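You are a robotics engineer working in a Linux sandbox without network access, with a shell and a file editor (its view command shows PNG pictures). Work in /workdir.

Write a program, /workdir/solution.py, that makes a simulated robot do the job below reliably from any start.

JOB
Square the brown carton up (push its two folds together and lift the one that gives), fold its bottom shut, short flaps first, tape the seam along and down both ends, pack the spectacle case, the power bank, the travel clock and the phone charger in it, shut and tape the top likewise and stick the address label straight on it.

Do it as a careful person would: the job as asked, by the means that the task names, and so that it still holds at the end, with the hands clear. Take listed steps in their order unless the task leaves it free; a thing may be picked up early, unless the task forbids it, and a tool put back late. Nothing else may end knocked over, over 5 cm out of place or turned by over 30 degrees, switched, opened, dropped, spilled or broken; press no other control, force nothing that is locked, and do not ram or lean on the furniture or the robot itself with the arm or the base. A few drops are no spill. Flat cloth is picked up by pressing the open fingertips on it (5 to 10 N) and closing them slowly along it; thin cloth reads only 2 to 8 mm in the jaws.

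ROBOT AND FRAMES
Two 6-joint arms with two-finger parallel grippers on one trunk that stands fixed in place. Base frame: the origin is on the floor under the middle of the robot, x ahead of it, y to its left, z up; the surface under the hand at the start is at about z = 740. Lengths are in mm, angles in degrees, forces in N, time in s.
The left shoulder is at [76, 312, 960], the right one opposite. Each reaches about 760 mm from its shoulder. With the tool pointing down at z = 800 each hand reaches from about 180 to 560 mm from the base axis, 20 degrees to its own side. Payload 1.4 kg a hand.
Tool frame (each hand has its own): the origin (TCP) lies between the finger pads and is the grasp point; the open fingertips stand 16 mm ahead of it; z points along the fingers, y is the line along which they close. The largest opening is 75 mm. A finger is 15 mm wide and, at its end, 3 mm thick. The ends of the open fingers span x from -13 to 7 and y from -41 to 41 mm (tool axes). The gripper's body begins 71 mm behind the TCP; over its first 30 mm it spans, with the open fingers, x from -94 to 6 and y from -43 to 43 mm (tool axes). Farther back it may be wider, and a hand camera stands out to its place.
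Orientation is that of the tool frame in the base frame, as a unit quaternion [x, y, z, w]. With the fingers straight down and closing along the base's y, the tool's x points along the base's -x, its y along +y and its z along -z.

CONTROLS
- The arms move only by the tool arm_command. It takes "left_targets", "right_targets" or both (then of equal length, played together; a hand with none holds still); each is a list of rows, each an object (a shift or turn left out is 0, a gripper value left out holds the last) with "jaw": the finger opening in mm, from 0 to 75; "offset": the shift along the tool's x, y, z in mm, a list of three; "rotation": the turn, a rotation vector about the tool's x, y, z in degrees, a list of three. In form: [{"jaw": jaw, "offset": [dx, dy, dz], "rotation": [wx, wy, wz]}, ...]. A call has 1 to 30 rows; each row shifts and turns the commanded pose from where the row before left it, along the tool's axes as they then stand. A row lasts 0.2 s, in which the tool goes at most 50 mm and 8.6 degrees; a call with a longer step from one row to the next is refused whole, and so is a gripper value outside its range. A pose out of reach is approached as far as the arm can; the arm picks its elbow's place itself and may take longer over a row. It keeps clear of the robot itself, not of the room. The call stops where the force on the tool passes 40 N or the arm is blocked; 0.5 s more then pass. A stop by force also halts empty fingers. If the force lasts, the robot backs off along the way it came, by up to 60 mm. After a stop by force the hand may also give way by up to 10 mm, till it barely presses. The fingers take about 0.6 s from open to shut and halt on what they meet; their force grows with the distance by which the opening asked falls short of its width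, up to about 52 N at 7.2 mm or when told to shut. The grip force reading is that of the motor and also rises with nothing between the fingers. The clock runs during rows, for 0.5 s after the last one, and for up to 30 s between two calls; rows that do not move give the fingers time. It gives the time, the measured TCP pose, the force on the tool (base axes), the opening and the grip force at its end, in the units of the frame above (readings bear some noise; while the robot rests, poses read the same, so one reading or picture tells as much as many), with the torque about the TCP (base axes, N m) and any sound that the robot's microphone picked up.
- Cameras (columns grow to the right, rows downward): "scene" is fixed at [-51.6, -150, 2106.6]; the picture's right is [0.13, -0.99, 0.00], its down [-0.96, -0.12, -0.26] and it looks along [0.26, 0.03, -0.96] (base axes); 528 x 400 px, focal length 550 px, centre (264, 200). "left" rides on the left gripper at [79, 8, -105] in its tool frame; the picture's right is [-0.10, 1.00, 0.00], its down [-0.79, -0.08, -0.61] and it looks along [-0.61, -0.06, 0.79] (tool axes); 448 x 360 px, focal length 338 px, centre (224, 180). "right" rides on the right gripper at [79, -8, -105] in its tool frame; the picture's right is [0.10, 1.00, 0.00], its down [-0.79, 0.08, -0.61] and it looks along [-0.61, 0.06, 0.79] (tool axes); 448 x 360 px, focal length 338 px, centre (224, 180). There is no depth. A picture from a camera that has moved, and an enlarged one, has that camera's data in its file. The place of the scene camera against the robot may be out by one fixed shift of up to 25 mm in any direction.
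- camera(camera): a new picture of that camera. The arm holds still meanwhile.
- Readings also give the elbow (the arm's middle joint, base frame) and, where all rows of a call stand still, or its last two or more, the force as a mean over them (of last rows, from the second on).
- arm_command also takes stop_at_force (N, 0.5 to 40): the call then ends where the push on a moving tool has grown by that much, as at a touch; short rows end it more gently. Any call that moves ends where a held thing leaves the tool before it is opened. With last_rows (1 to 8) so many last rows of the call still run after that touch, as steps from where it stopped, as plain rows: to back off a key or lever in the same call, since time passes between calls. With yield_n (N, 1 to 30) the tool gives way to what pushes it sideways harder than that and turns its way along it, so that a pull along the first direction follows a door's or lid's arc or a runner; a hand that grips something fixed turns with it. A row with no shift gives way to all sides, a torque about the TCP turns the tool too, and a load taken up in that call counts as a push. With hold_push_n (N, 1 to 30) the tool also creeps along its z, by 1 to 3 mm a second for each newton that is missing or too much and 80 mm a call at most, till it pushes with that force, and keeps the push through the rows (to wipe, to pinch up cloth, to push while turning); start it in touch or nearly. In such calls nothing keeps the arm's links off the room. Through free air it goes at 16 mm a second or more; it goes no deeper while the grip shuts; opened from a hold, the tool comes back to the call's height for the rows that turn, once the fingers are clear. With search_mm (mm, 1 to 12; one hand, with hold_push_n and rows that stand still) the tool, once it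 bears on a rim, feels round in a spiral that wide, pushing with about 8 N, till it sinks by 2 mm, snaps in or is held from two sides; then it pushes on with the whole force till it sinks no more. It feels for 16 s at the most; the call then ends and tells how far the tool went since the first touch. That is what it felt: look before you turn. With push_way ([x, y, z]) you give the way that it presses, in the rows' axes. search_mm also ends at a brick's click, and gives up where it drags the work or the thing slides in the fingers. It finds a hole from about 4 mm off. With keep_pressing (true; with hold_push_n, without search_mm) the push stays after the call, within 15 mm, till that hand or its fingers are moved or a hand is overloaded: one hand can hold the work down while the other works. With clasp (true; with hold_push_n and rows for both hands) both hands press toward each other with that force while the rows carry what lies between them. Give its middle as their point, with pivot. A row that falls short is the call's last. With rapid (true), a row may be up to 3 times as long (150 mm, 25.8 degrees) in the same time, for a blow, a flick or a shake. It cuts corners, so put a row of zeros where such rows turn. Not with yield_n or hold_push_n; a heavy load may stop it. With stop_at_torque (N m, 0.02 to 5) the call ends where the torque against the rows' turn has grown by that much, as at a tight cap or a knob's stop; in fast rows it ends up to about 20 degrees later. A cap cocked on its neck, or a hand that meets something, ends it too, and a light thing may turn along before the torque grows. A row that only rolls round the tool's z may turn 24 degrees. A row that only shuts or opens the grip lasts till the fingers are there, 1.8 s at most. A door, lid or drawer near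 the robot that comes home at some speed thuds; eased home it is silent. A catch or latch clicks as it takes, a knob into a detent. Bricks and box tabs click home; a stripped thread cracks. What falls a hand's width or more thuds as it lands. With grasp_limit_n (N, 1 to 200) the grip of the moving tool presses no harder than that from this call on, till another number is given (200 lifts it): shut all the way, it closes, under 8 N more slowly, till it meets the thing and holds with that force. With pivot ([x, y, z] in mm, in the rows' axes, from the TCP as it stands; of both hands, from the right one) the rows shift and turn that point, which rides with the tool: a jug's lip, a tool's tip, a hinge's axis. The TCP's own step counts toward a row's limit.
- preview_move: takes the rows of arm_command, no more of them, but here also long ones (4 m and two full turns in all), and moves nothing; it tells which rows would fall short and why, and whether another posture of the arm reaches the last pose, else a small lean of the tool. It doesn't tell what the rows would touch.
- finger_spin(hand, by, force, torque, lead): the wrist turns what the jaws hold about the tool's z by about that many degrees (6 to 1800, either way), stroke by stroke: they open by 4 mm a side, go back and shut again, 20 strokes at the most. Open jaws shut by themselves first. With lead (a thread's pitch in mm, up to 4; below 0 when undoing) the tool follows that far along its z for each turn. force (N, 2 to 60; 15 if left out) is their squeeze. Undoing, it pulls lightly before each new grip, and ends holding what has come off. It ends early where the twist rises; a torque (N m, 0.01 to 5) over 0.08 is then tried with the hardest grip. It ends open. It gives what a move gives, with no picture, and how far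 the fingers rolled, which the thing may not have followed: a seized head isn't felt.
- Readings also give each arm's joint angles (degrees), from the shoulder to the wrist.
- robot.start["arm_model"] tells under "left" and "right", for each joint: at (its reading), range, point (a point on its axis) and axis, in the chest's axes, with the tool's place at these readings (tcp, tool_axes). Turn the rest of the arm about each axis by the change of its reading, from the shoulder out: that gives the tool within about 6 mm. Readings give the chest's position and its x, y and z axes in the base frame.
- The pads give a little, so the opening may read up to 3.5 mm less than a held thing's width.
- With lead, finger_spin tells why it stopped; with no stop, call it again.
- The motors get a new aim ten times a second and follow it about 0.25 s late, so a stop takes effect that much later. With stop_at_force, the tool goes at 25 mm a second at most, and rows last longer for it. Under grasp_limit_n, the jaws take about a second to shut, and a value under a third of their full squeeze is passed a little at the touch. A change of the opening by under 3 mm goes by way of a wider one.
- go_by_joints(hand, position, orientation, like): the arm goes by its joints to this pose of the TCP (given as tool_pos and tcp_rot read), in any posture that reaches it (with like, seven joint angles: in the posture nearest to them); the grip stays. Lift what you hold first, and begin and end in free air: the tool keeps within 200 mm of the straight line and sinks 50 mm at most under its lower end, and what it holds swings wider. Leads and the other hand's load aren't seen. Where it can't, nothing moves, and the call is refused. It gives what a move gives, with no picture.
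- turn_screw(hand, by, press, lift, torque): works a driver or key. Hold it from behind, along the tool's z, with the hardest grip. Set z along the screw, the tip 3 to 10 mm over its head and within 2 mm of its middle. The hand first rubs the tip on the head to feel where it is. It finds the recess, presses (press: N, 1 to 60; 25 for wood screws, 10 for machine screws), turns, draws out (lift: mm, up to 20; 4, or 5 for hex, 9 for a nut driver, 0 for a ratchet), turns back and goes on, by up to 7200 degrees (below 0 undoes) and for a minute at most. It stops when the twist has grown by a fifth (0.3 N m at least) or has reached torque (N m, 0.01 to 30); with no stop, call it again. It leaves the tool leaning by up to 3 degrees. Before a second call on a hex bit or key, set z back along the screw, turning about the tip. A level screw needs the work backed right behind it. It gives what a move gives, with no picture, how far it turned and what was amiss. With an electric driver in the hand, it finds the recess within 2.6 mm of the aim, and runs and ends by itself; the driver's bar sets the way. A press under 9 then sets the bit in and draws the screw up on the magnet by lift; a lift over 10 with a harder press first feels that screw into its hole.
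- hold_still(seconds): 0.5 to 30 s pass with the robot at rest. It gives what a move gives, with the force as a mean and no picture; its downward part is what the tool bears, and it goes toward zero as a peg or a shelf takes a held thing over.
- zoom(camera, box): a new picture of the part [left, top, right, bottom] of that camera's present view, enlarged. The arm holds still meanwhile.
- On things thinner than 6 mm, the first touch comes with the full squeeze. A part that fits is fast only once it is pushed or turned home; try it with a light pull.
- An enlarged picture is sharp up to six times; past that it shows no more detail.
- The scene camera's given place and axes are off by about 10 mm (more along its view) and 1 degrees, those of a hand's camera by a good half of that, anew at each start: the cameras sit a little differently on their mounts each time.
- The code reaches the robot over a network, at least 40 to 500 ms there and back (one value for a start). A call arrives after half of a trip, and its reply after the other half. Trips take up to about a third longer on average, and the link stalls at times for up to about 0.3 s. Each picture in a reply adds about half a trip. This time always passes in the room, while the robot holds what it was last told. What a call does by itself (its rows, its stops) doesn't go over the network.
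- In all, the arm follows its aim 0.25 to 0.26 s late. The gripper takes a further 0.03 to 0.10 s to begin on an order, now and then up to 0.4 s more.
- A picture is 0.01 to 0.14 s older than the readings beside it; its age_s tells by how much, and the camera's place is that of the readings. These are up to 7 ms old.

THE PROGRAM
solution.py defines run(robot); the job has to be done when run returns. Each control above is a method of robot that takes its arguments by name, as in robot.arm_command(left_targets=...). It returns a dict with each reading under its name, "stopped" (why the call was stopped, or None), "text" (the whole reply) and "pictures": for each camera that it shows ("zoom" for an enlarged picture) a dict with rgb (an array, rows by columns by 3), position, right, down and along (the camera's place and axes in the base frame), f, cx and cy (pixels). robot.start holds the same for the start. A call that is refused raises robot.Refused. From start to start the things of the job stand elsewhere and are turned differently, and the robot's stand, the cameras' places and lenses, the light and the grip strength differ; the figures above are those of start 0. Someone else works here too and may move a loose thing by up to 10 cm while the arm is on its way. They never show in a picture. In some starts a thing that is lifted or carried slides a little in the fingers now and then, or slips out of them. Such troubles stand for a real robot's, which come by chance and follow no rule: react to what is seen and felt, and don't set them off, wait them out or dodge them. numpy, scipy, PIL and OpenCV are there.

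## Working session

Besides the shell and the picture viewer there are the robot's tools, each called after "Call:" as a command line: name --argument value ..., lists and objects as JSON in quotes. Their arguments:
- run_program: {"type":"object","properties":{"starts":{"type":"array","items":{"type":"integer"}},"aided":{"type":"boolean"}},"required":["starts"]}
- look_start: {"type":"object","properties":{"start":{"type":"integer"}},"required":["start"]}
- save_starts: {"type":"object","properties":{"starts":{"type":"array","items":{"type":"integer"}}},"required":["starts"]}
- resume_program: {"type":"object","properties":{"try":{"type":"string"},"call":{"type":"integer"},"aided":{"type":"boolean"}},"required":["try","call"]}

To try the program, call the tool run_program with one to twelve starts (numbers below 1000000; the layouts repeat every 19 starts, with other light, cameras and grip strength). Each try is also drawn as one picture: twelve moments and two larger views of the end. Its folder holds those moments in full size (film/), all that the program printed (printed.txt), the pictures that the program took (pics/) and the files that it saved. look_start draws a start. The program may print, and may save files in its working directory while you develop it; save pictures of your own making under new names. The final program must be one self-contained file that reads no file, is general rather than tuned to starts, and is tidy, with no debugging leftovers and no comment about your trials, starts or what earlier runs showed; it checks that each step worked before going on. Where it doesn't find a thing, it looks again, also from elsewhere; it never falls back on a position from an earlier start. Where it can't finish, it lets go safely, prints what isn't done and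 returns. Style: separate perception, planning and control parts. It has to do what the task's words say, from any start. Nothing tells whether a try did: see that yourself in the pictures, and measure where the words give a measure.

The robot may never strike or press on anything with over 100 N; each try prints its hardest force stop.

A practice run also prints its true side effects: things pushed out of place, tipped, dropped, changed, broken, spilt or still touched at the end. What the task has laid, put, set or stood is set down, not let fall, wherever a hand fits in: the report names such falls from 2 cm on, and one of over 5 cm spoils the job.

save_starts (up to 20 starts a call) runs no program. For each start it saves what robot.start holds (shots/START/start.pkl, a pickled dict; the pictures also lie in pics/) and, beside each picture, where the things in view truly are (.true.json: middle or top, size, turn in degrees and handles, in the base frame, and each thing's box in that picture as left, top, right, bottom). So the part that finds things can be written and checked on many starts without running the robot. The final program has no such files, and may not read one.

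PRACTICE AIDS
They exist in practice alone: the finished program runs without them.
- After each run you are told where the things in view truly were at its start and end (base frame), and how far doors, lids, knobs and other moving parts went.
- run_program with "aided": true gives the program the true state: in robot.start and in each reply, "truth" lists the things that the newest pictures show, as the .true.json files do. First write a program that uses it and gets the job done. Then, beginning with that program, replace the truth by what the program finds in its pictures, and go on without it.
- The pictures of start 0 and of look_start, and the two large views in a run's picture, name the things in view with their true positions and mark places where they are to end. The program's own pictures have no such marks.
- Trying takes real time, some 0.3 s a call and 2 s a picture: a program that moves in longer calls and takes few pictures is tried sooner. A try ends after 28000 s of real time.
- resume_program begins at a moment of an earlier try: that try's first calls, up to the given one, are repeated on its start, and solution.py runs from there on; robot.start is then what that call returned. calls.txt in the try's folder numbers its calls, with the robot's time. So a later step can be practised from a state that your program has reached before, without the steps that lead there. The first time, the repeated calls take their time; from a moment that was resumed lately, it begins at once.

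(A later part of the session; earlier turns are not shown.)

```bash
cd /workdir && cat src/65_handling.py
```

```text
class Worker:
    """Joins perception, planning and the driver into the acts that the steps of the job are made of."""

    HOVER = 70.0
    SWEEP = ((290, 280, -150), (580, 230, -100), (580, 0, -330), (480, 120, -560), (420, 340, -740),
             (290, 0, -550), (240, 130, -350))      # spots to look at: x, then y for each hand
    BETWEEN_HANDS = list(product(range(240, 480, 30), range(10, 170, 30)))      # spots that both hands can reach

    def __init__(self, robot):
        self.rng = np.random.default_rng(0)
        self.driver = Driver(robot)
        self.hands = self.left, self.right = self.driver.hands
        self.planner = Planner(self.hands, self.rng)
        self.table = self.carton = self.leaflet = None
        self.items, self.gun, self.feeder = goods(), Gun(), Feeder()
        self.carton_views = []      # the pictures in which the carton was last found
        self.possible = []          # other states that the carton may be in if the present step fails
        self.lost = []              # things that have to be looked for
        self.failures = 0           # how often the present step has failed

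    def note(self, thing):
        """Tells the planner where a thing or the carton now is."""
        if isinstance(thing, Carton):
            self.carton = thing
        self.planner.obstacles[thing.name] = thing.boxes()

    def both(self, aims_for):
        return {hand: aims_for(hand.side) for hand in self.hands}

    def travel(self, goals, jaw=None, rest=0):
        """Takes one hand or both through free air to postures or aims, by another way if the robot refuses one."""
        goals = {hand: hand.solve(goal.pose) if isinstance(goal, Aim) else goal for hand, goal in goals.items()}
        for _ in range(2):
            with suppress(FellShort):
                return self.swing_to(goals, jaw, rest)
            for hand in goals:
                self.edge_away(hand, 30)
        self.swing_to(goals, jaw, rest)

    def swing_to(self, goals, jaw, rest):
        speed = BRISK if any(hand.load for hand in goals) else FAST
        widest = max([hand.width for hand in goals] + [jaw or 0])
        for hand in goals:
            if not hand.in_step and self.planner.gap(hand, hand.joints) > 15:
                self.driver.get_in_step(hand)
            if jaw is not None and jaw < widest - 5 and self.planner.room_gap(hand, goals[hand], widest) < 15:
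                self.driver.play({one: [replace(one.aim, jaw=jaw)] for one in goals}, rest=1)
                widest = jaw
        if len(goals) == 2 and self.planner.free_together(goals, widest):
            self.driver.swing({hand: [goal] for hand, goal in goals.items()}, jaw, speed, rest)
            return
        for hand in sorted(goals, key=lambda hand: -self.planner.arm_gap(hand, goals[hand])):
            self.driver.swing({hand: self.planner.route(hand, goals[hand], widest)}, jaw, speed, rest)

    def stand_aside(self, *hands):
        self.travel({hand: aside(hand.side) for hand in hands})

    def look(self, sights):
        """Takes a picture with each hand named, given (points to see, eye point) for it."""
        border = np.clip(np.mean([eye[1] for _, eye in sights.values()]), -215, 215) if len(sights) == 2 else None
        self.travel({hand: self.planner.look_posture(hand, targets, vec(*eye), border)
                     for hand, (targets, eye) in sights.items()}, OPEN)
        return self.driver.views(sights)

    def sweep_table(self, scatter=0.0):
        views = []
        for x, *ys in self.SWEEP:
            views += self.look({hand: (vec(x, y, TABLE) + np.outer((-70, 0, 70), (0, 1, 0)),
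                                       vec(140 + 0.35 * x, max(0.7 * y + 90 * hand.side, -540), 1140)
                                       + scatter * self.rng.normal(size=3)) for hand, y in zip(self.hands, ys)})
        return views

    def spot(self, thing, views, near=None, doubt=30):
        """Looks for a thing in some views and notes it if it is there."""
        def likely(spot):
            return (self.table.may_hold(spot) and min(reach_to(side, spot) for side in thing.SIDES) < 760
                    and (near is None or norm(spot - thing.solids()[0].mean(axis=0)[:2]) < near))

        others = [other for other in (self.feeder, *self.items) if other is not thing and other.pose is not None]
        behind = [self.leaflet.corners()] * ('red' not in thing.colours)
        if 'white' in thing.colours:
            behind += [box.corners() for other in others for box in other.boxes()]
        pose, quality = find_thing(thing, views, behind, likely, doubt)
        dbg('spot', thing.name, round(quality, 2), vs_truth(thing, pose))
        keep('spot', (thing, views[:2], behind, pose))
        if quality < 0.45:
            return False
        thing.pose = pose
        self.note(thing)
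        return True

    def seek(self, things):
        """Looks over the whole table for things, again from elsewhere for those that it misses."""
        for scatter in (0, 40, 70):
            views = self.sweep_table(scatter)
            things = [thing for thing in things if not self.spot(thing, views)]
            if not things:
                return
        raise Setback('not found: ' + ', '.join(thing.name for thing in things))

    def inspect(self, hand, thing):
        """Has a close look at a thing, and looks round for it if it is no longer there."""
        middle = np.vstack(thing.solids()).mean(axis=0)
        towards = unit(vec(60, 300 * hand.side, middle[2]) - middle)
        for height, scatter in ((290, 0), (400, 0), (380, 70), (380, 70)):
            targets = np.vstack(thing.solids())[::5] + scatter * self.rng.normal(size=3) * (1, 1, 0)
            if self.spot(thing, self.look({hand: (targets, middle + 80 * towards + height * UP)}), near=200):
                return
        self.seek([thing])

    def see_carton(self, expected, loose=(), hands=None, others=()):
        """Finds the carton about as it is expected, or in one of some other states. Looks from further places
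        if it matches badly."""
        self.note(expected)
        self.planner.obstacles['carton'] += [box for other in others for box in other.boxes()]
        frame, self.carton_views = on_table(expected.x, expected.y, expected.yaw), []
        corners = np.vstack([box.corners() for box in self.planner.obstacles['carton']])
        for scatter, enough in ((0, 0.78), (50, 0.68), (70, 0.55)):
            sights = {hand: (corners[hand.side * (corners[:, 1] - expected.y) > -150],
                             place(frame, (-150, 260 * hand.side, 380 + 0.45 * np.ptp(corners[:, 2])))
                             + scatter * self.rng.normal(size=3))
                      for hand in hands or self.hands if not hand.load}
            self.carton_views += self.look(sights)
            matches = [find_carton(state, self.carton_views, loose, 60 + scatter) for state in (expected, *others)]
            found, quality = max(matches, key=lambda match: match[1] + 0.02 * (match is matches[0]))
            dbg('carton', '%.2f' % quality, carton_vs_truth(found))
            keep('carton', (expected, self.carton_views, loose, found))
            if quality > enough:
                self.note(found)
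                self.possible = []
                return
        raise Setback('the carton is not as it should be')

    def displaced(self, hand, thing, grip, doubt=30):
        """How far, and by what angle, a look from where the hand is finds a grip on a thing to have moved."""
        before = thing.pose
        if not self.spot(thing, self.driver.views([hand], swung=doubt > 1), 130, doubt):
            return vec(np.inf, np.inf)
        turned = heading(inv(before) @ thing.pose)
        thing.pose = thing.pose @ rz(wrap(turned, thing.symmetry) - turned)
        return vec(*apart(before @ grip, thing.pose @ grip))

    def hover(self, hand, thing, grip, sure):
        """Brings the open hand over its grip on a thing; tells whether the thing is still there."""
        self.travel({hand: Aim(thing.pose @ grip).moved(self.HOVER * UP)}, OPEN)
        return sure or (self.displaced(hand, thing, grip) < (15, 12)).all()

    def grasp(self, hand, thing, grip, sure):
        """From over the grip, goes down and shuts the fingers on a thing; tells whether they have it as planned."""
        aim = Aim(thing.pose @ grip, thing.jaw, at=(0, 0, 0))
        self.driver.move({hand: aim.moved(38 * UP)}, BRISK)
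        self.driver.settle(hand, tolerance=2)
        self.driver.move({hand: aim})
        if hand.error()[2] < 9:
            self.driver.settle(hand, tolerance=2)
            dbg('grasp', hand.error())
            if ((sure or (self.displaced(hand, thing, grip, doubt=1) < 20).all())
                    and abs(self.driver.grip(hand, 0) + 1.5 - thing.width) < 4.5):
                return True
        self.let_go(hand, thing.jaw)
        return False

    def let_go(self, hand, jaw):
        hand.load = Load()
        self.driver.move({hand: hand.here()})
        self.driver.grip(hand, jaw)
        self.driver.move({hand: hand.aim.moved(self.HOVER * UP)}, BRISK)

    def lift(self, hand, thing, grip):
        self.planner.obstacles.pop(thing.name, None)
        hand.load = thing.load(grip)
        self.driver.move({hand: hand.aim.moved(self.HOVER * UP)}, BRISK)

    def set_down(self, hand, thing, grip, pose):
        """Carries a held thing to a pose on the table and lets go of it there."""
        aim = Aim(pose @ grip, at=(0, 0, 0))
        self.travel({hand: aim.moved(self.HOVER * UP)})
        self.driver.move({hand: aim.moved(18 * UP)}, BRISK)
        if norm(hand.error()) > 16:     # it has turned in the fingers and touches early; a lighter grip lets it turn back
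            self.driver.grip(hand, thing.width - 2)
        self.driver.move({hand: aim.moved(-6 * UP)}, 1.5 * CREEP)
        dbg('set down', hand.error(), hand.width)
        self.let_go(hand, thing.jaw)
        thing.pose = pose
        self.note(thing)

    def crowding(self, thing, pose, zones=(), room=35):
        """A cost for laying a thing at a pose: over the table's edge, in a zone to keep free or close to others."""
        corners = np.vstack([box.corners()[::2] for box in thing.boxes(pose)])
        points = (corners[:, None] + corners).reshape(-1, 3) / 2 + 10 * UP
        others = [box for other in (self.feeder, self.gun, self.carton, *self.items) if other is not thing
                  for box in self.planner.obstacles.get(other.name, ())] + [self.leaflet]
        return (shortfall(self.table.room(corners), 8) + shortfall(min(box.distance(points).min() for box in others), room)
                + sum(shortfall(zone.distance(points).min(), 12) for zone in zones))

    def best_side(self, hand, item, pose, grip):
        """Of the grips that are alike by an item's symmetry, the easiest with the item at a pose, and its cost."""
        grips = [rz(angle) @ grip for angle in range(0, 360, item.symmetry)]
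        costs = [self.planner.strain({hand: [Aim(pose @ one, item.jaw).moved(up * UP) for up in (0, self.HOVER)]},
                                     (item.name,), ('table',), alone=True)
                 if abs(hand.solve(pose @ one)[5]) < 140 else np.inf for one in grips]
        return grips[np.argmin(costs)], min(costs)

    def push_out(self, hand, item):
        """Pushes an item away from the robot's deck or the feeder, beside which the open hand has no room."""
        def penalty(heading, **_):
            pose = shift(*along(rz(heading), 60)) @ item.pose
            return self.crowding(item, pose, room=10) + shortfall(self.elbow_room(item, pose), 70) / 4

        plans = [self.planner.best(lambda **settings: {hand: pushing_out(item, **settings)},
                                   dict(heading=(heading, 20), lean=(22, 8), tilt=(0, 20), turned=(turned, 8)),
                                   penalty, touching=('table',), ignore=(item.name,), alone=True)
                 for heading in sorted(range(0, 360, 45), key=penalty)[:2] for turned in (90, -90)]
        dbg('push out', *[part for plan in plans for part in plan])
        over, *further = pushing_out(item, **min(plans, key=lambda plan: plan[1])[0])
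        self.travel({hand: over}, 0, rest=3)
        self.driver.settle(hand, tolerance=2)
        self.driver.move({hand: further})
        self.inspect(hand, item)

    def elbow_room(self, item, pose):
        """How far an item at a pose is from what overhangs the table: the robot's deck and the label."""
        over = item.solids(pose)[0] * (1, 1, 0) + (TABLE + Feeder.LABEL[2]) * UP
        return min(box.distance(over).min() for box in (DECK, *self.feeder.boxes()))

    def plan_shift(self, hand, item, starts, penalty, pushes=2):
        """The grip and the pose for moving an item to about one of some places (x, y, yaw)."""
        plans = []
        for quarters, (x, y, yaw) in product(range(0, 4, item.symmetry // 90), starts):
            def paths(x, y, yaw, tilt, roll):
                grip = item_grip(item, quarters, tilt, roll)
                return {hand: [Aim(pose @ grip, item.jaw).moved(up * UP) for up in (0, self.HOVER)
                               for pose in (item.pose, on_table(x, y, yaw - 90 * quarters))]}

            if abs(hand.solve(item.pose @ item_grip(item, quarters))[5]) < 120 - 30 * (item.symmetry == 90):
                settings = dict(x=(x, 30), y=(y, 30), yaw=(yaw, 40), tilt=(0, 18), roll=(0, 6))
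                chosen, cost = self.planner.best(
                    paths, settings, lambda x, y, yaw, **_: penalty(on_table(x, y, yaw)),
                    ignore=(item.name,), touching=('table',), alone=True)
                plans.append((item_grip(item, quarters, chosen['tilt'], chosen['roll']),
                              on_table(chosen['x'], chosen['y'], chosen['yaw'] - 90 * quarters), cost))
        dbg('shift plan', item.name, np.array([plan[2] for plan in plans]))
        grip, pose, cost = min(plans, key=lambda plan: plan[2])
        if cost > 10 and pushes and self.elbow_room(item, item.pose) < 50:
            self.push_out(hand, item)
            return self.plan_shift(hand, item, starts, penalty, pushes - 1)
        if cost > 120 * (1 + self.failures):
            raise Setback(f'the {item.name} is out of the {hand.name} arm\'s reach')
        return grip, pose

    def carry(self, hand, item, spots, penalty):
        """Takes an item to near that one of some spots at which a penalty is least."""
        self.stand_aside(self.planner.other(hand))
        starts = sorted([(*spot, yaw) for spot in spots for yaw in (0, -45, -90, 45)],
                        key=lambda start: penalty(on_table(*start)))[:2]
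        self.set_down(hand, item, *self.pick_up(hand, item, lambda: self.plan_shift(hand, item, starts, penalty)))

    def move_item(self, item, spots, penalty):
        """The left hand moves an item. The right one brings it first if it lies too far over on its side."""
        from_left, from_right = (reach_to(hand.side, item.pose[:, 3]) for hand in self.hands)
        if from_left > max(from_right, 595):
            self.carry(self.right, item, self.BETWEEN_HANDS,
                       lambda pose: self.crowding(item, pose, room=25) + (norm(pose[:2, 3] - (340, 70)) / 60) ** 2)
        self.carry(self.left, item, spots, penalty)

    def pick_up(self, hand, thing, plan):
        """Lifts a thing by the grip that `plan` gives first; plans anew if the thing is found to have moved."""
        sure = False    # that the thing has not moved, and only looked so from close by, in the hand's shadow
        for _ in range(4):
            grip, *further = plan()
            before = thing.pose
            if self.hover(hand, thing, grip, sure) and self.grasp(hand, thing, grip, sure):
                self.lift(hand, thing, grip)
                return (grip, *further)
            self.inspect(hand, thing)
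            sure = not sure and apart(before, thing.pose)[0] < 9
        raise Setback(f'the {thing.name} could not be gripped')

    def withdraw(self):
        """Takes the force off both hands and draws them away from what they are close to."""
        with suppress(Setback):
            self.driver.move({hand: hand.here() for hand in self.hands}, BRISK)
        for hand in 3 * self.hands:
            self.edge_away(hand)

    def edge_away(self, hand, gap=18):
        if self.planner.gap(hand, hand.joints) < gap:
            with suppress(FellShort):
                self.driver.move({hand: hand.here().moved(self.planner.way_out(hand))})

    def recover(self):
        """Frees the hands, lays back what they hold and finds out anew how things stand."""
        for hand in self.hands:
            if hand.load.thing and self.driver.grip(hand, 0) < 8:
                thing, held = hand.load.thing, hand.pose @ inv(hand.load.grip)
                hand.load, thing.pose = Load(), on_table(*held[:2, 3], heading(held))
                self.lost.append(thing)
        self.withdraw()
        for hand in self.hands:
            if hand.load.thing:
                self.stand_aside(self.planner.other(hand))
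                self.set_down(hand, hand.load.thing, hand.load.grip, hand.load.thing.pose)
        if self.carton:
            self.see_carton(self.carton, loose=(8,), others=self.possible)
        while self.lost:
            self.inspect(self.hands[bool(self.lost[0].pose[1, 3] < 0)], self.lost[0])
            self.lost.pop(0)

    def attempt(self, step, tries=4):
        """Does a step. After a setback it puts things in order and tries again."""
        for self.failures in range(tries):
            try:
                if self.failures:
                    self.recover()
                return step()
            except (Setback, self.driver.robot.Refused) as setback:
                dbg('SETBACK', setback, '|', *[f'{f.name}:{f.lineno}' for f in traceback.extract_tb(setback.__traceback__)[1:5]], echo=True)
                reason = str(setback)
        raise Setback(reason)
```

```bash
cd /workdir && sed -n 1,330p src/70_job.py
```

```text
# ======================================================================================================
# THE JOB
# ======================================================================================================

class Job(Worker):
    """The steps of the job."""

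    def __init__(self, robot):
        super().__init__(robot)
        self.station = None         # where the carton stands while it is worked on
        self.turning_y = None       # where it has room to be turned over
        self.gun_home = None
        self.views = []             # the pictures taken for the calibration
        self.taped = set()          # the ends of the carton that have their strip
        self.labelling = None

    def calibrate(self):
        """Learns the arms' and the cameras' errors from pictures of the leaflet, and where that stands."""
        obstacles = self.planner.obstacles
        obstacles['unseen things'] = [Box(shift(600, 0, TABLE), vec(600, 1500, 100))]
        obstacles['leaflet'] = [Box(shift(830, -250, TABLE), vec(300, 350, 300))]
        obstacles['unseen back'] = [Box(shift(740, 0, 1000), vec(100, 1500, 900))]
        calibration, views, target = Calibration(self.hands), [], vec(600, -230, TABLE + 130)
        for _ in range(3):
            tours = [self.planner.varied_look_postures(hand, target, 11) for hand in self.hands]
            for postures in zip(*tours):
                self.travel(dict(zip(self.hands, postures)), OPEN)
                views += self.driver.views(self.hands)
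            matches = matched_features(views)
            miss = calibration.fit(views, matches)
            self.leaflet = find_leaflet(feature_points(views, matches, 0.8), 3, self.rng)
            dbg('cal', len(matches[0]), '%.2f' % miss, self.leaflet.pose[:3, 3], self.leaflet.half, self.leaflet.pose[:3, 2] * 10, T('carton leaflet'))
            if self.leaflet and len(matches[0]) > 1500 and miss < 0.8:
                obstacles['leaflet'] = [self.leaflet]
                obstacles['unseen back'] = [Box(shift(self.leaflet.pose[0, 3] + 210, 0, 1000), vec(100, 1500, 900))]
                self.views = views
                return
            target = self.leaflet.pose[:3, 3] if self.leaflet else target + (0, 200, 0)
        raise Setback('the cameras could not be calibrated')

    def leaflet_foot(self, y):
        """The x at which the leaflet meets the table."""
        normal, middle = self.leaflet.pose[:3, 2], self.leaflet.pose[:3, 3]
        return middle[0] - normal[1:] @ (vec(y, TABLE) - middle[1:]) / normal[0]

    def survey(self):
        """Finds the table's edges and all the things."""
        views = self.sweep_table()
        Calibration(self.hands).fit(self.views + views, matched_features(self.views + views))
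        self.views = []
        for hand in self.hands:
            hand.table_tint = table_tint([view for view in views if view.arm is hand])
        self.table = TableTop(views, self.leaflet.pose[0, 3] + 20)
        keep('survey', (views, self.leaflet))
        dbg('table', self.table.outline.min(0), self.table.outline.max(0))
        things = sorted((self.gun, self.feeder, *self.items), key=lambda thing: 'white' in thing.colours)
        missing = [thing for thing in things if not self.spot(thing, views)]
        if missing:
            self.seek(missing)
        self.gun_home = self.gun.pose
        middle = self.leaflet.pose[1, 3]
        rough, _ = find_carton(Carton(self.leaflet_foot(middle) - 170, middle), views, roam=120)
        self.note(rough)
        self.lay_out()

    def lay_out(self):
        """Chooses the carton's station: in reach of both arms, on the table, before the leaflet, beside the feeder."""
        def clear(x, y, beyond=0):
            needed = Box(on_table(x, y), vec(WIDTH / 2 + CARD + beyond, LENGTH / 2 + CARD, TUBE))
            to_body, to_label = (needed.distance(box.corners()).min() for box in self.feeder.boxes())
            return to_body > 5 and to_label > 12

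        right_end = min(self.table.outline[:, 0, 1].min(), place(self.gun.pose, Gun.MASS_CENTRE)[1] - 140)
        self.planner.obstacles.update({'unseen things': [], 'right side': wall_at(right_end - 5)})
        x = next(x for x in range(415, 600, 5) if self.table.room([(x - WIDTH / 2, -122)]) > 22)
        x = min(x, self.leaflet_foot(-122) - WIDTH / 2 - 16)
        spots = [(max(x - away, min(x, 388)), -122 - away) for away in range(0, 200, 2)]
        self.station = *next(spot for spot in spots if clear(*spot)), 1.5
        self.turning_y = next(y for _, y in spots if clear(self.station[0], y, beyond=40))
        dbg('station', self.station, self.turning_y)

    def needed_slide(self):
        """How far the flat carton has to go from the robot, and can go, before it is opened."""
        reach = np.vstack(self.carton.solids())[:, 0]
        return max(min(DECK_FRONT + 48 - reach.min(), self.leaflet_foot(self.carton.y) - 14 - reach.max()), 0)

    def make_room(self):
        """Moves aside the items that lie where the hands and the carton will need to be."""
        station = on_table(*self.station)
        zones = [Box(station @ shift(-20, -100), vec(125, 270, 200)), Box(station @ shift(-100), vec(100, 150, 200))]
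        for slid in (0, self.needed_slide()):
            fold = on_table(self.carton.x, self.carton.y, self.carton.yaw) @ shift(slid, Squaring.FOLD)
            zones += [Box(fold @ shift(25, -80), vec(90, 230, 200)), Box(fold @ shift(0, -100), vec(135, 140, 200))]
        for item in sorted(self.items, key=lambda item: -item.pose[1, 3]):
            if min(zone.distance(item.solids()[0]).min() for zone in zones) < 0:
                self.move_item(item, product(range(240, 560, 30), range(40, 400, 30)),
                               lambda pose: self.crowding(item, pose, zones) + norm(pose[:2, 3] - (340, 200)) / 200)

    def plan_squaring(self):
        slide = self.needed_slide()

        def paths(**settings):
            way = Squaring(self.carton, slide, **settings)
            return {self.left: [way.left(12, 40), way.left(12, 2), way.left(0, 2, -way.push(0) - 2 * UP),
                                way.left(angle=60), way.left(angle=95), way.left(150, 130, angle=95)],
                    self.right: [way.right(20, 40), way.right(20, 2), way.right(0, 8, way.push(0)),
                                 way.right(angle=60), way.right(angle=95), way.right(angle=140)]}

        settings = dict(x=(0, 12), left_tilt=(38, 8), left_late_tilt=(53, 4), left_lean=(-5, 15), right_tilt=(35, 5),
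                        right_lean=(-8, 12))
        chosen, cost = self.planner.best(paths, settings, ignore=('carton',), touching=('table',))
        dbg('squaring', slide, chosen, cost)
        return Squaring(self.carton, slide, **chosen)

    def square_up(self):
        """Pushes the folds together, lifts the right one and carries it well past square, as the card springs back."""
        left, right, move = self.left, self.right, self.driver.move
        self.see_carton(self.carton)
        way = self.plan_squaring()
        height = wanted = (8, 9.3, 7, 8.5)[self.failures]   # of the right fingertips: they have to meet the upper card

        def tips():
            return place(inv(way.frame), [left.tip, right.tip])

        def at_fold(out, angle, force=(0, 0, 0)):
            return way.right(out, right_level + np.interp(angle, (0, 90), (height, -2)), force, angle)

        self.travel({left: way.left(12, 45), right: way.right(16, 45)}, 0)
        move({left: way.left(12, 12), right: way.right(16, 12)}, BRISK)
        move({left: way.left(12, -2, (0, 0, -3)), right: way.right(16, -2, (0, 0, -3))}, CREEP, rest=1)
        (_, stop, left_level), (_, _, right_level) = tips()
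        dbg('levels', tips().ravel())
        clear, way.left_fold = 16 + stop - way.left_fold, stop
        self.possible = [way.opened_to(corner) for corner in (2, 25, 55, 87)]
        for _ in range(5):
            move({right: [at_fold(clear, way.first_angle), at_fold(-3, way.first_angle, (0, 2, 0))]}, CREEP)
            too_high = height + right.error()[2] - wanted
            dbg('contact', tips().ravel(), height, too_high)
            if abs(too_high) < 1.2:
                break
            height -= 0.8 * too_high
        out = np.clip(stop - tips()[1, 1] - LENGTH - WIDTH * cos(way.first_angle), -4, 12)
        for angle in way.stages():
            push = way.push(angle)
            move({left: way.left(0, left_level, -push - 2 * UP, angle), right: at_fold(out, angle, push)}, rest=angle < 15)
            radius = norm((tips()[1] - tips()[0])[1:] + (LENGTH + 2, 0))
            dbg(angle, radius, tips().ravel(), tr())
            if radius > WIDTH + 12:
                move({right: at_fold(out, way.first_angle, push)})
                raise Setback('the fold did not give')
            if radius < WIDTH - 18:
                raise Setback('the fingers slid off the fold')

        def over(angle, force):
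            return at_fold(out, angle, force * unit(vec(0, cos(angle), -sin(angle) - 2 * (angle > 136))))

        self.note(way.opened_to(87))
        move({right: over(95, 4)})
        move({left: [left.here(), left.here().moved(along(way.frame, 0, 25, 50))]})
        move({left: way.left(135, 130, angle=95)}, BRISK)
        move({right: [over(angle, 4 - (angle > 136)) for angle in (105, 115, 125, 135, 141, 146)]})
        dbg('over', tips().ravel(), tr())
        self.driver.wait(16)
        move({right: [over(angle, 0) for angle in (135, 125, 105, 85)]})
        move({right: right.aim.moved(along(way.frame, 0, -50, 40))})
        self.see_carton(self.carton, loose=(10,), others=self.possible[:3])
        if self.carton.corner < 78:
            raise Setback('the carton sprang back')

    def stationed(self, carton, **otherwise):
        """The carton as it would be at its station, drawn back from there if it would touch the leaflet."""
        x, y, yaw = self.station
        placed = replace(carton, **{**dict(x=x, y=y, yaw=yaw, corner=90.0), **otherwise})
        return replace(placed, x=x + min(self.leaflet_foot(placed.y) - 10 - np.vstack(placed.solids())[:, 0].max(), 0))

    def at_station(self, slack=1.0):
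        wanted = self.stationed(self.carton)
        distance, angle = apart(self.carton.pose, wanted.pose)
        cramped = self.carton.x < min(wanted.x - 6 * slack, DECK_FRONT + 242)
        return distance < 12 * slack and angle < 2 * slack and abs(self.carton.corner - 90) < 4 and not cramped

    def set_straight(self, slack=1.0):
        """Clasps the carton and sets it down again till it stands square at its station."""
        for _ in range(3):
            if not self.at_station(slack):
                self.tumble(0)

    def tumble(self, angle=90, **outcome):
        """Turns the carton over by an angle and sets it down at its station."""
        if angle and self.carton.lying == outcome['lying']:
            return

        def way_for(yaw, **settings):
            landing = dict(outcome, y=self.turning_y, yaw=self.station[2] + yaw) if angle else {}
            return Tumble(self.carton, self.stationed(self.carton, **landing), angle, **settings)

        def paths(**settings):
            way = way_for(**settings)
            return self.both(lambda side: way.approach(side)[:1] + way.carry(side)[::2] + way.leave(side)[2:])

        def penalty(**settings):
            turning, landing = way_for(**settings).swept()
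            return sum(2 * shortfall(box.distance(turning).min(), 8 + angle / 6) + shortfall(box.distance(landing).min(), 8)
                       for box in (self.leaflet, DECK, *self.feeder.boxes()))

        settings = dict(Tumble.SETTINGS, yaw=(0, 14))
        if self.carton.lying and not angle:
            settings['middle'] = (-55, 8)       # one fingertip over the other keeps the end walls upright
        chosen, cost = self.planner.best(paths, settings, penalty, ignore=('carton',))
        dbg('tumble', chosen, cost)
        if cost > 15 and angle and not self.at_station(2):
            self.tumble(0)
            return self.tumble(angle, **outcome)
        way = way_for(**chosen)
        self.travel(self.both(lambda side: way.approach(side)[0]), way.JAW)
        self.driver.move(self.both(lambda side: way.approach(side)[1:] + way.carry(side)[:2]))
        dbg('span', norm(self.left.tip - self.right.tip), self.left.error(), self.right.error(), tr())
        if abs(norm(self.left.tip - self.right.tip) - way.SPAN) > 20:
            self.driver.move(self.both(lambda side: way.carry(side)[:1] + way.approach(side)[::-1]))
            raise Setback('the hands missed the carton')
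        self.possible = [way.after, self.stationed(self.carton, y=way.after.y)]
        self.driver.move(self.both(lambda side: way.carry(side)[2:-2]), 70)
        dbg('turned', norm(self.left.tip - self.right.tip), self.left.error(), self.right.error(), tr())
        self.driver.move(self.both(lambda side: way.carry(side)[-2:]), CREEP)
        dbg('down', norm(self.left.tip - self.right.tip), self.left.error(), self.right.error(), tr())
        self.driver.move(self.both(way.leave))
        self.see_carton(way.after, loose=(5,), others=self.possible[1:] if angle else ())
        if self.carton.lying != way.after.lying:
            self.possible = [way.after]
            raise Setback('the carton did not turn over')

    def shift_gun(self, pose_for, settings, paths_for=lambda pose: []):
        """Lifts the gun a little and lays it down at the best of the poses that some settings give."""
        def way_for(tilt, roll, last_roll, **others):
            return gun_grip(tilt, roll), gun_grip(tilt, last_roll), pose_for(**others)

        def paths(**chosen):
            grip, last_grip, pose = way_for(**chosen)
            return {self.right: [Aim(at, Gun.JAW).moved(up * UP) for at in (self.gun.pose @ grip, pose @ last_grip)
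                                 for up in (0, self.HOVER)] + paths_for(pose)}

        def plan():
            chosen, cost = self.planner.best(
                paths, dict(tilt=(0, 15), roll=(0, 10), last_roll=(0, 6), **settings),
                lambda **chosen: self.gun_crowding(way_for(**chosen)[2]), ignore=(self.gun.name,), touching=('table',), alone=True)
            dbg('gun shift', chosen, cost)
            return way_for(**chosen)

        _, last_grip, pose = self.pick_up(self.right, self.gun, plan)
        self.set_down(self.right, self.gun, last_grip, pose)

    def gun_crowding(self, pose):
        centres, radii = place(pose, Gun.SPHERES[:, :3]), Gun.SPHERES[:, 3]
        flat = on_table(self.carton.x, self.carton.y, self.carton.yaw)
        others = [self.leaflet, DECK, *self.planner.obstacles['right side'],
                  Box(on_table(*self.station), vec(130, 250, 200)), Box(flat, vec(110, Squaring.FOLD + 85, 200))]
        return (shortfall(self.table.room([place(pose, Gun.MASS_CENTRE)]), 40)
                + shortfall(min((box.distance(centres) - radii).min() for box in others), 25))

    def ready_gun(self, tolerance=1):
        """Turns the gun on the table, if need be, so that the wrist can take it the way round that taping needs."""
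        def taking(pose):
            return [Aim(pose @ Taping.GRIP, Gun.JAW).moved(up * UP) for up in (0, self.HOVER)]

        def pose_for(x, y, turned):
            return shift(x, y) @ self.gun.pose @ shift(*Gun.ROLL) @ rz(turned) @ shift(*-vec(*Gun.ROLL))

        strain = self.planner.strain({self.right: taking(self.gun.pose)}, (self.gun.name,), ('table',), alone=True)
        if strain + self.gun_crowding(self.gun.pose) > tolerance:
            self.shift_gun(pose_for, dict(x=(0, 60), y=(0, 60), turned=(20, 30)),
                           lambda pose: taking(pose) + taking(shift(10, -10) @ pose @ rz(-3)))

    def return_gun(self):
        """Lays the gun back as it was found."""
        for _ in range(3):
            self.inspect(self.right, self.gun)
            distance, angle = apart(self.gun.pose @ shift(*Gun.MASS_CENTRE), self.gun_home @ shift(*Gun.MASS_CENTRE))
            if distance < 20 and angle < 10:
                return
            self.shift_gun(lambda: self.gun_home, {})
        raise Setback('the tape gun does not stay in its place')

    def fold(self, folding):
        """Folds two opposite flaps in, far and long enough for their creases to take a set."""
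        self.set_straight(1 if self.carton.other_end_shut else 2)
        chosen, cost = self.planner.best(lambda **settings: self.both(folding(self.carton, **settings).outline),
                                         folding.SETTINGS, lambda **settings: folding(self.carton, **settings).penalty(),
                                         ignore=('carton',))
        dbg('fold', chosen, cost)
        way = folding(self.carton, **chosen)
        self.travel(self.both(way.approach), 0)
        self.possible = [way.folded_to(way.RESTING), *way.half_done()]
        for sides in way.turns():
            self.push_flaps(way, [hand for hand in self.hands if hand.side in sides])
        self.driver.wait(8)
        went_down = [hand.side for hand in self.hands if norm(hand.error()) < 30]
        self.driver.move(self.both(way.leave))
        dbg('left', went_down, tr())
        self.see_carton(way.folded_to(way.RESTING, went_down), loose=(3, 15, 15), others=way.half_done() * (len(went_down) < 2))
        if not all(map(folding(self.carton).is_set, way.FLAPS)):
            raise Setback('a flap did not go down')

    def push_flaps(self, way, hands):
        """Pushes the flaps of some hands in, stage by stage, and harder where they catch."""
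        reached = {hand: -90.0 for hand in hands}
        for angle, force in way.STAGES:
            for extra in way.HARDER.get(angle, (0,)):
                if min(reached.values()) < 0.9 * angle or (angle > 60 and not extra):
                    self.driver.move({hand: way.aim(hand.side, angle + 3 * extra, force + extra * way.SHARE[hand.side],
                                                    square_to=reached[hand] + (12 if extra else 25)) for hand in hands})
                    reached = {hand: way.reached(hand.side, hand.tip) for hand in hands}
                    dbg((angle, force + extra), np.array([*reached.values()]), self.left.error(), self.right.error(), tr())
            if angle in way.HARDER and min(reached.values()) < 0.65 * angle:
                self.driver.move({hand: [way.aim(hand.side, reached[hand]), way.aim(hand.side, 0), way.approach(hand.side)]
                                  for hand in hands})
                raise Setback('a flap is caught')

    def hold_shut(self):
        """Presses both long flaps down with the left fingers, one on each side of the seam."""
        if self.carton.flaps == SHUT:
            self.see_carton(replace(self.carton, flaps=AJAR), loose=(3, 15, 15))
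        self.set_straight()
        chosen, cost = self.planner.best(lambda **settings: {self.left: holding_down(self.carton, **settings)},
                                         dict(tilt=(42, 5)), ignore=('carton',), alone=True)
        dbg('hold', chosen, cost)
        first, *further = holding_down(self.carton, **chosen)
        self.travel({self.left: first}, first.jaw)
        for aim in further:
            self.driver.move({self.left: aim})
            dbg('hold', self.left.error(), tr())
```

```bash
cd /workdir && sed -n 330,600p src/70_job.py; grep -n -A22 Traceback runs/107_start50/log.txt | cut -c1-160 | tail -22
```

```text
            dbg('hold', self.left.error(), tr())
        if abs(self.left.error()[2]) > 12:
            raise Setback('the flaps do not lie flat')
        self.see_carton(replace(self.carton, flaps=SHUT), hands=[self.right])
        self.possible = [replace(self.carton, flaps=AJAR)]

    def roll(self, aims, speed=SLOW, laying=True):
        """Rolls the gun along a part of its way. The tape is heard to rip off the roll as it is laid, and to snap if it parts."""
        self.driver.move({self.right: aims}, speed, rest=1)
        dbg('roll', place(inv(self.carton.top), place(self.right.pose, self.right.aim.at)), self.right.error(), ''.join(s[0] for s in self.driver.sounds), tr())
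        if norm(self.right.error()) > 20:
            raise Setback('the roller left its way')
        if 'snap' in self.driver.sounds or (laying and 'rip' not in self.driver.sounds):
            raise Setback('the tape did not run on')
        if laying:
            self.driver.sounds.clear()

    def tape(self, end):
        """Lays one strip up the right wall, along the seam and down the left wall."""
        if end not in self.taped:
            self.ready_gun(tolerance=8)
            self.hold_shut()
            way = self.plan_taping()
            self.pick_up(self.right, self.gun, lambda: (way.grip,))
            far, near = way.approach()
            self.travel({self.right: far})
            self.driver.move({self.right: near})
            self.driver.settle(self.right, tolerance=1.5)
            self.lay_strip(way)
            self.taped.add(end)
            self.travel({self.right: way.aim(-60, 70, -20)})
            self.set_down(self.right, self.gun, way.grip, self.gun.pose)
        self.see_carton(replace(self.carton, flaps=SHUT))
        dbg('taped', '%.2f' % taped_share(self.carton_views, self.carton))
        if taped_share(self.carton_views, self.carton) < 0.75:
            self.taped.remove(end)
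            raise Setback('the seam is not covered')

    def lay_strip(self, way):
        left, right, move = self.left, self.right, self.driver.move
        (over, *pinning), (easing, *parting) = way.pinning(), way.parting()
        self.driver.sounds.clear()
        move({right: way.up_the_wall()[:3]}, rest=1)
        del self.driver.sounds[:-1]     # it does no harm if the tape parts at the first touch and takes again
        self.roll(way.up_the_wall()[3:], 1.5 * CREEP)
        self.roll(way.onto_the_top(), 1.5 * CREEP, laying=False)
        self.driver.settle(right, tolerance=3)
        self.roll(way.first_half())
        move({left: [left.here(), left.here().moved((0, 25, 35))]})
        self.stand_aside(left)
        self.roll(way.second_half())
        self.roll(way.off_the_top(), CREEP, laying=False)
        if right.error()[2] > 5:        # the roller hangs on the edge
            move({right: right.aim.moved(along(way.frame, 0, 5, -8))}, CREEP)
        self.travel({left: over}, 0)
        move({left: pinning})
        self.roll(way.down_the_wall()[:2], 1.5 * CREEP)
        move({right: way.down_the_wall()[2:]}, 1.5 * CREEP, rest=1)
        dbg('end', right.error(), self.driver.sounds)
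        move({right: easing})
        move({left: [left.here(), over]})
        self.stand_aside(left)
        move({right: parting})
        dbg('parted', right.error(), self.driver.sounds)
        if 'snap' not in self.driver.sounds:
            raise Setback('the tape did not part')

    def plan_taping(self):
        def paths(**settings):
            way = Taping(self.carton, **settings)
            self.right.load = self.gun.load(way.grip)
            over, _, pressing = way.pinning()
            return {self.left: [aside(1), aside(1), over, pressing, pressing, pressing, over],
                    self.right: [way.up_the_wall()[1], *way.off_the_top()[::3], *way.down_the_wall()[::2], *way.parting()[:1] * 2]}

        chosen, cost = self.planner.best(paths, Taping.SETTINGS, ignore=(self.gun.name,), touching=('carton', 'table'))
        dbg('taping', chosen, cost)
        self.right.load = Load()
        return Taping(self.carton, **chosen)

    def in_carton(self, item):
        x, y, _ = place(inv(self.carton.pose), item.pose[:3, 3])
        return abs(x) < WIDTH / 2 and abs(y) < LENGTH / 2

    def hand_over(self, item, grip):
        """The left hand lays an item where the right one can take it by a grip."""
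        def penalty(pose):
            return (self.crowding(item, pose, room=25) + self.best_side(self.right, item, pose, grip)[1]
                    + (norm(pose[:2, 3] - (320, 70)) / 60) ** 2)

        self.move_item(item, self.BETWEEN_HANDS, penalty)

    def plan_packing(self, item):
        chosen, cost = self.planner.best(lambda yaw: {self.right: Packing(self.carton, item, yaw).way_in()},
                                         dict(yaw=(0, 2.5)), ignore=('carton', *Packing.SLOTS), alone=True)
        dbg('packing', item.name, chosen, cost)
        return Packing(self.carton, item, **chosen), cost

    def pack(self, item):
        """Sets an item down in its place in the carton."""
        if self.in_carton(item):
            return
        right, move = self.right, self.driver.move
        way, cost = self.plan_packing(item)
        if cost > 8:
            self.set_straight()
            way, _ = self.plan_packing(item)

        def plan():
            if self.best_side(right, item, item.pose, way.grip)[1] > 3:
                self.hand_over(item, way.grip)
            self.stand_aside(self.left)
            return self.best_side(right, item, item.pose, way.grip)

        self.pick_up(right, item, plan)
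        entry, *further = way.way_in()
        self.travel({right: entry}, rest=3)
        self.driver.settle(right, tolerance=2)
        move({right: further}, 1.5 * SLOW)
        self.driver.settle(right, tolerance=2)
        move({right: way.aim(-5)}, 1.5 * CREEP)
        dbg('placed', right.error(), tr(item.name, 'brown carton'))
        if right.error()[2] > 16 + 8 * self.failures:
            move({right: way.way_in()[::-1]})
            raise Setback(f'the {item.name} does not go down into its place')
        right.load, item.pose = Load(), way.pose
        if self.driver.grip(right, item.width + 7) < item.width + 5.5:
            self.driver.grip(right, right.width - 1.5)      # or the fingers would wedge in the carton
        move({right: further[-1]})
        if item is self.items[0]:
            move({right: way.making_room()})
        move({right: [further[0], entry]}, BRISK)
        dbg('out', tr(item.name, 'brown carton'))
        self.note(item)
        self.see_carton(self.carton)
        self.check_packed(item)

    def check_packed(self, item):
        corners, = item.solids()
        dbg('seen', '%.2f' % seen_share(self.carton_views, corners, item.colours))
        if seen_share(self.carton_views, corners, item.colours) < 0.2:
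            from_above = self.look({self.right: (corners[::5], item.pose[:3, 3] + 400 * UP)})
            if seen_share(from_above, corners, item.colours) < 0.2:
                self.lost.append(item)
                raise Setback(f'the {item.name} is not seen in its place')

    def plan_labelling(self):
        plans = []
        for flip in (-1, 1):
            def paths(**settings):
                way = Labelling(self.feeder, flip, **settings)
                return {self.left: way.laying(self.carton) + way.leaving(self.carton)}

            def fetching(**settings):
                way = Labelling(self.feeder, flip, **settings)
                return self.planner.strain({self.left: way.to_feeder() + way.from_feeder()}, (self.feeder.name,), alone=True)

            chosen, cost = self.planner.best(paths, Labelling.SETTINGS, fetching, ignore=('carton',), alone=True)
            dbg('label', flip, chosen, cost)
            plans.append((Labelling(self.feeder, flip, **chosen), cost))
        return min(plans, key=lambda plan: plan[1])[0]

    def take_label(self):
        """Peels the label off the feeder with the left hand."""
        left, right, move = self.left, self.right, self.driver.move
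        self.stand_aside(right)
        self.inspect(left, self.feeder)
        way = self.labelling = self.plan_labelling()
        first, *further = way.to_feeder()
        self.travel({left: first}, first.jaw, rest=3)
        move({left: further})
        self.driver.settle(left)
        self.driver.grip(left, 0)
        move({left: way.from_feeder()})
        dbg('taken', tr('address label'))
        left.load, held = way.load(), way.in_fingers(left.pose)
        views = self.look({right: (held, held.mean(axis=0) + (30, -200, 220))})
        dbg('held', '%.2f' % seen_share(views, held, self.feeder.colours))
        keep('label', (views, held))
        if seen_share(views, held, self.feeder.colours) < 0.15 and self.spot(self.feeder, views, near=50):
            left.load = Load()
            raise Setback('the label did not come off the feeder')

    def lay_label(self):
        """The left hand lays the label on the top, and the right one pins its far end while the left lets go."""
        left, right, move, way = self.left, self.right, self.driver.move, self.labelling
        if not left.load:
            return
        self.stand_aside(right)
        first, *further = way.laying(self.carton)
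        self.travel({left: first}, rest=3)
        self.driver.settle(left)
        move({left: further}, CREEP)
        left.load = Load()
        dbg('laid', left.error(), tr('address label', 'brown carton'))
        over, near, pressing = self.plan_pressing(way.target(self.carton), 38)
        self.travel({right: over}, 0)
        move({right: [near, pressing]})
        self.driver.grip(left, 10)
        move({left: way.leaving(self.carton)}, CREEP)
        dbg('left', left.error(), tr('address label', 'brown carton'))
        self.stand_aside(left)
        move({right: [near, over]})
        self.press_along(way.target(self.carton), (0, -38))

    def plan_pressing(self, label_pose, x):
        chosen, cost = self.planner.best(lambda **settings: {self.right: pressing_on(label_pose, x, **settings)},
                                         dict(tilt=(25, 10), lean=(-10, 15)), touching=('carton',))
        dbg('press', chosen, cost)
        return pressing_on(label_pose, x, **chosen)

    def press_along(self, label_pose, places):
        for x in places:
            over, near, pressing = self.plan_pressing(label_pose, x)
            self.travel({self.right: over}, 0)
            self.driver.move({self.right: [near, pressing]}, rest=2)
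            self.driver.move({self.right: [near, over]})
        dbg('pressed', tr('address label', 'brown carton'))

    def check_label(self):
        self.see_carton(self.carton)
        label = Feeder.label_at(self.carton.top[2, 3] - TABLE)
        label.pose = self.labelling.target(self.carton) @ shift(z=-label.high[2])
        pose, quality = find_thing(label, self.carton_views, where=lambda spot: norm(spot - label.pose[:2, 3]) < 60)
        dbg('label', '%.2f' % quality, pose is not None and (place(inv(self.carton.top), pose[:3, 3]), heading(inv(label.pose) @ pose)))
        if quality < 0.45:
            raise Setback('the label is not seen on the carton')
        if abs(wrap(heading(inv(label.pose) @ pose), 180)) > 10:
            raise Setback('the label is askew')

    def steps(self):
        def shutting(end):
            return [(f'folding the short {end} flaps', lambda: self.fold(ShortFolding)),
                    (f'folding the long {end} flaps', lambda: self.fold(LongFolding)),
                    (f'taping the {end}', lambda: self.tape(end))]

        return [('calibrating', self.calibrate), ('finding the things', self.survey), ('making room', self.make_room),
                ('laying the tape gun ready', self.ready_gun), ('squaring the carton up', self.square_up),
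                ('standing it up', lambda: self.tumble(lying=False)), *shutting('bottom'),
                ('laying the carton down', lambda: self.tumble(lying=True, other_end_shut=True, flaps=UPRIGHT)),
                ('standing it on its bottom', lambda: self.tumble(lying=False)),
                *[(f'packing the {item.name}', lambda item=item: self.pack(item)) for item in self.items],
                *shutting('top'), ('taking the label', self.take_label), ('sticking the label on', self.lay_label),
                ('laying the tape gun back', self.return_gun), ('checking the label', self.check_label),
                ('taking the hands clear', lambda: self.stand_aside(*self.hands))]

    def give_up(self):
        """Lets go safely and leaves the place as tidy as it can."""
        for act in (self.recover, *[self.return_gun] * (self.gun_home is not None), lambda: self.stand_aside(*self.hands)):
            with suppress(Setback, self.driver.robot.Refused):
                act()


def run(robot):
    job = Job(robot)
    steps = job.steps()
    for number, (_, step) in enumerate(steps):
        try:
            job.attempt(step)
        except Setback as setback:
            job.give_up()
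            print(f'Stopped, as {setback}. Not done: ' + ', '.join(name for name, _ in steps[number:]) + '.')
            return
    print('The carton is packed, taped and labelled.')
865-  File "solution.py", line 2765, in run
866-    try: job.attempt(step, CFG.get('tries', 3))
867-         ~~~~~~~~~~~^^^^^^^^^^^^^^^^^^^^^^^^^^^
868-  File "solution.py", line 2094, in attempt
869-    return step()
870-  File "solution.py", line 2597, in take_label
871-    way = self.labelling = self.plan_labelling()
872-                           ~~~~~~~~~~~~~~~~~~~^^
873-  File "solution.py", line 2587, in plan_labelling
874-    chosen, cost = self.planner.best(paths, Labelling.SETTINGS, fetching, ignore=('carton',), alone=True)
875-                   ~~~~~~~~~~~~~~~~~^^^^^^^^^^^^^^^^^^^^^^^^^^^^^^^^^^^^^^^^^^^^^^^^^^^^^^^^^^^^^^^^^^^^^
876-  File "solution.py", line 2802, in _best2
877-    ch, c = _best(P, paths_for, settings, penalty, **k); c = _C(c); c.why = explain(P, paths_for(**ch), **k) + (' pen%.1f' % penalty(**ch) if penalty else '
878-                                                                            ~~~~~~~^^^^^^^^^^^^^^^^^^^^^^^^^
879-  File "solution.py", line 2784, in explain
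880-    c, r = arm.spheres(q[g.argmin()], w); s = np.abs(np.min([b.distance(c) - r for b in P.obstacles[n]], 0) - g.min()).argmin()
881-                                                     ~~~~~~^^^^^^^^^^^^^^^^^^^^^^^^^^^^^^^^^^^^^^^^^^^^^^^^
883-    return _wrapreduction(a, np.minimum, 'min', axis, None, out,
884-                          keepdims=keepdims, initial=initial, where=where)
886-    return ufunc.reduce(obj, axis, dtype, out, **passkwargs)
```

```bash
cd /workdir && sed -n '/def explain/,/^def _best2/p' dev/harness.py | cut -c1-260; dev/s 107 50 690 700 200 | head -20; echo ------; dev/s 107 47 578 680 220
```

```text
def explain(P, paths, ignore=(), touching=(), alone=False):
    o = []; J = {}; W = {}
    for arm, aims in paths.items():
        J[arm] = q = arm.solve(np.array([a.pose for a in aims])); W[arm] = w = max(arm.width if a.jaw is None else a.jaw for a in aims)
        l = q + arm.effort_for(q, [a.force for a in aims], aims[0].at) / STIFFNESS
        for tag, z in (('', q), ('*', l)):
            m = np.minimum(z - arm.offsets - JOINT_RANGE[0], JOINT_RANGE[1] - z + arm.offsets); i, j = np.unravel_index(m.argmin(), m.shape)
            if m.min() < 5 and (not tag or np.abs(l - q)[i].max() > 1): o.append(f'{arm.name[0]}{i}{tag}J{j + 1}={z[i, j]:.0f}')
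        for n in P.obstacles:
            if n in ignore: continue
            g = P.room_gap(arm, l if n == 'robot' else q, w, set(P.obstacles) - {n}, touching)
            if g.min() < 7:
                c, r = arm.spheres(q[g.argmin()], w); s = np.abs(np.min([b.distance(c) - r for b in P.obstacles[n]], 0) - g.min()).argmin()
                o.append(f'{arm.name[0]}{g.argmin()}s{s}:{n[-7:]}={g.min():.0f}')
    if not alone:
        a = next(iter(paths)); b = P.other(a); g = P.arm_gap(a, J[a], W[a], J.get(b), W.get(b))
        if g.min() < 8: o.append(f'arms{g.argmin()}={g.min():.0f}')
    C = {a: a.commands_for(J[a], a.effort_for(J[a], [m.force for m in paths[a]], paths[a][0].at)) for a in paths}
    for a in paths:
        c, r = a.spheres(C[a], W[a], as_read=True)
        for k, b in enumerate(ROBOT_BODY):
            g = b.distance(c[..., :-3, :]) - r[:-3]; i, j = np.unravel_index(g.argmin(), g.shape)
            if g.min() < 16: o.append(f'G{k}{a.name[0]}{i}s{j - len(r)}={g.min():.0f}')
    if len(C) == 2:
        g = sphere_gaps(*[x for a in C for x in a.spheres(C[a], W[a], as_read=True)])
        if g.min() < 12: o.append(f'Garms{g.argmin()}={g.min():.0f}')
    return ' '.join(o)
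class _C(float): pass
_best = Planner.best
def _best2(P, paths_for, settings, penalty=None, **k):
690 hol 
# 690 DONE 17 clock 1652.5 real 2481.3 cpu 208.5
# 690 STEP 18 taking the label
691 arm r[267,-382,1019] w75 
692 arm l[589,87,982] w75 
693 arm l[589,87,982] w75 
# 694 spot address label 0.7 638,61/90 err -22.4,-9.2/89.9
# 694 Traceback (most recent call last):
------
578 hol 
# 578 DONE 17 clock 1459.7 real 2363.7 cpu 170.8
# 578 STEP 18 taking the label
579 arm r[267,-387,1016] w75 
580 arm l[460,178,989] w75 
581 arm l[460,178,989] w75 
# 582 spot address label 0.0 none
583 arm l[446,181,1092] w75 
584 arm l[446,181,1092] w75 
# 585 spot address label 0.1 532,133/0 err 205.9,-51.0/4.2
586 arm l[469,170,1084] w75 
587 arm l[469,170,1084] w75 
# 588 spot address label 0.0 532,133/0 err 186.1,-37.6/8.0
589 arm l[412,180,1076] w75 
590 arm l[412,181,1076] w75 
# 591 spot address label 0.2 644,116/90 err 334.7,-46.0/74.2
592 arm l[251,298,1008] w75 r[258,-207,1010] w75 
593 arm l[250,298,1009] w75 r[258,-207,1010] w75 
596 arm l[414,273,1036] w75 r[432,-181,1029] w75 
597 arm l[414,273,1036] w75 r[432,-181,1029] w75 
600 arm l[401,85,1028] w75 r[412,-366,1033] w75 
601 arm l[401,85,1028] w75 r[412,-366,1033] w75 
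604 arm l[383,189,1017] w75 r[354,-536,1009] w75 
605 arm l[383,189,1017] w75 r[354,-537,1008] w75 
608 arm l[312,332,1027] w75 r[310,-617,1028] w75 
609 arm l[312,332,1027] w75 r[310,-617,1028] w75 
612 arm l[264,103,1019] w75 r[220,-522,1013] w75 
613 arm l[264,103,1018] w75 r[219,-522,1013] w75 
616 arm l[236,196,1010] w75 r[209,-381,988] w75 
617 arm l[236,196,1010] w75 r[209,-380,988] w75 
# 619 spot address label 0.2 628,114/-90 err 500.4,-122.0/-66.2
620 arm l[263,325,1061] w75 
621 arm l[270,333,1068] w75 
622 arm r[295,-145,999] w75 
623 arm l[270,333,1068] w75 r[295,-144,999] w75 
626 arm l[407,267,1021] w75 r[395,-167,1092] w75 
627 arm l[407,267,1021] w75 r[395,-167,1092] w75 
630 arm l[372,90,1014] w75 r[398,-378,1049] w75 
631 arm l[372,90,1014] w75 r[398,-378,1048] w75 
634 arm l[320,153,1001] w75 r[346,-587,1068] w75 
635 arm l[320,153,1001] w75 r[346,-587,1068] w75 
638 arm l[341,324,1052] w75 r[248,-595,1157] w75 
639 arm l[342,324,1052] w75 r[248,-595,1157] w75 
642 arm l[250,74,1011] w75 r[260,-504,1024] w75 
643 arm l[250,74,1011] w75 r[260,-504,1024] w75 
646 arm l[257,149,920] w75 r[207,-289,999] w75 
647 arm l[257,149,920] w75 r[207,-289,999] w75 
# 649 spot address label 0.6 642,68/-24 err 473.0,-124.9/-4.2
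# 649 label -1 {pitch=27.0 skew=0.0 roll=0.0 y=0.0} 0.0 pen0.0
# 649 label 1 {pitch=22.7 skew=7.6 roll=7.5 y=-19.3} 50.5 l7J6=-114 pen31.3
650 arm l[451,126,808] w40 !! stopped in row 10 (left hand): the force on the tool passed its limit at 40 N (the readings are from after the stop); the commanded pose is now the measured one
# 650 lead l 44/12 [ 2 5 1 -19 4 4]
# 650 SETBACK stopped in row 10 (left hand): the force on the tool passed its limit at 40 N (the readings are from after the stop); the commanded pose is now the measured one | take_label:2599 travel:1814 swing_to:1832 s
651 arm l[451,126,808] w40 r[207,-293,998] w75 
652 go_ l[451,126,808] w40 
653 go_ r[207,-289,999] w75 
654 arm r[284,-289,1067] w75 
655 arm l[288,81,1094] w75 
656 arm l[288,81,1094] w75 r[285,-289,1068] w75 
# 658 carton 0.92 400,-124/0.2 c90.9 f[90 90 90 90] err [-2.2 1.6 1.9] | 
659 arm r[264,-383,1015] w75 
660 arm l[566,134,1020] w75 
661 arm l[566,134,1020] w75 
# 662 spot address label 0.3 653,78/-51 err 215.9,-85.0/-13.1
663 arm l[542,103,1090] w75 
664 arm l[542,103,1091] w75 
# 665 spot address label 0.2 651,77/-48 err 237.0,-52.1/-11.6
666 arm l[539,55,1104] w75 
667 arm l[539,55,1104] w75 
# 668 spot address label 0.6 666,67/-92 err 251.7,-38.6/-41.4
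# 668 label -1 {pitch=27.8 skew=45.3 roll=-1.5 y=-3.9} 598.2 pen379.9
# 668 label 1 {pitch=22.0 skew=40.9 roll=-9.5 y=6.4} 332.5 pen166.2
669 arm l[539,54,1105] w40 
# 669 SETBACK the left arm cannot take the pose that is needed [from: l0J6=114] [to: l0s28:en back=-31] | take_label:2599 travel:1814 swing_to:1832 _route2:2816
670 arm l[539,53,1103] w40 r[263,-384,1012] w75 
671 arm l[290,84,1075] w75 r[287,-302,1094] w75 
672 arm l[290,84,1074] w75 r[287,-302,1094] w75 
# 674 carton 0.93 401,-124/0.2 c91.0 f[90 90 90 90] err [-1.4 1.2 1.9] | 
675 arm r[264,-383,1014] w75 
676 arm l[557,92,1031] w75 
677 arm l[557,92,1031] w75 
# 678 spot address label 0.0 none
679 arm l[566,99,1098] w75 
680 arm l[566,99,1098] w75 
```

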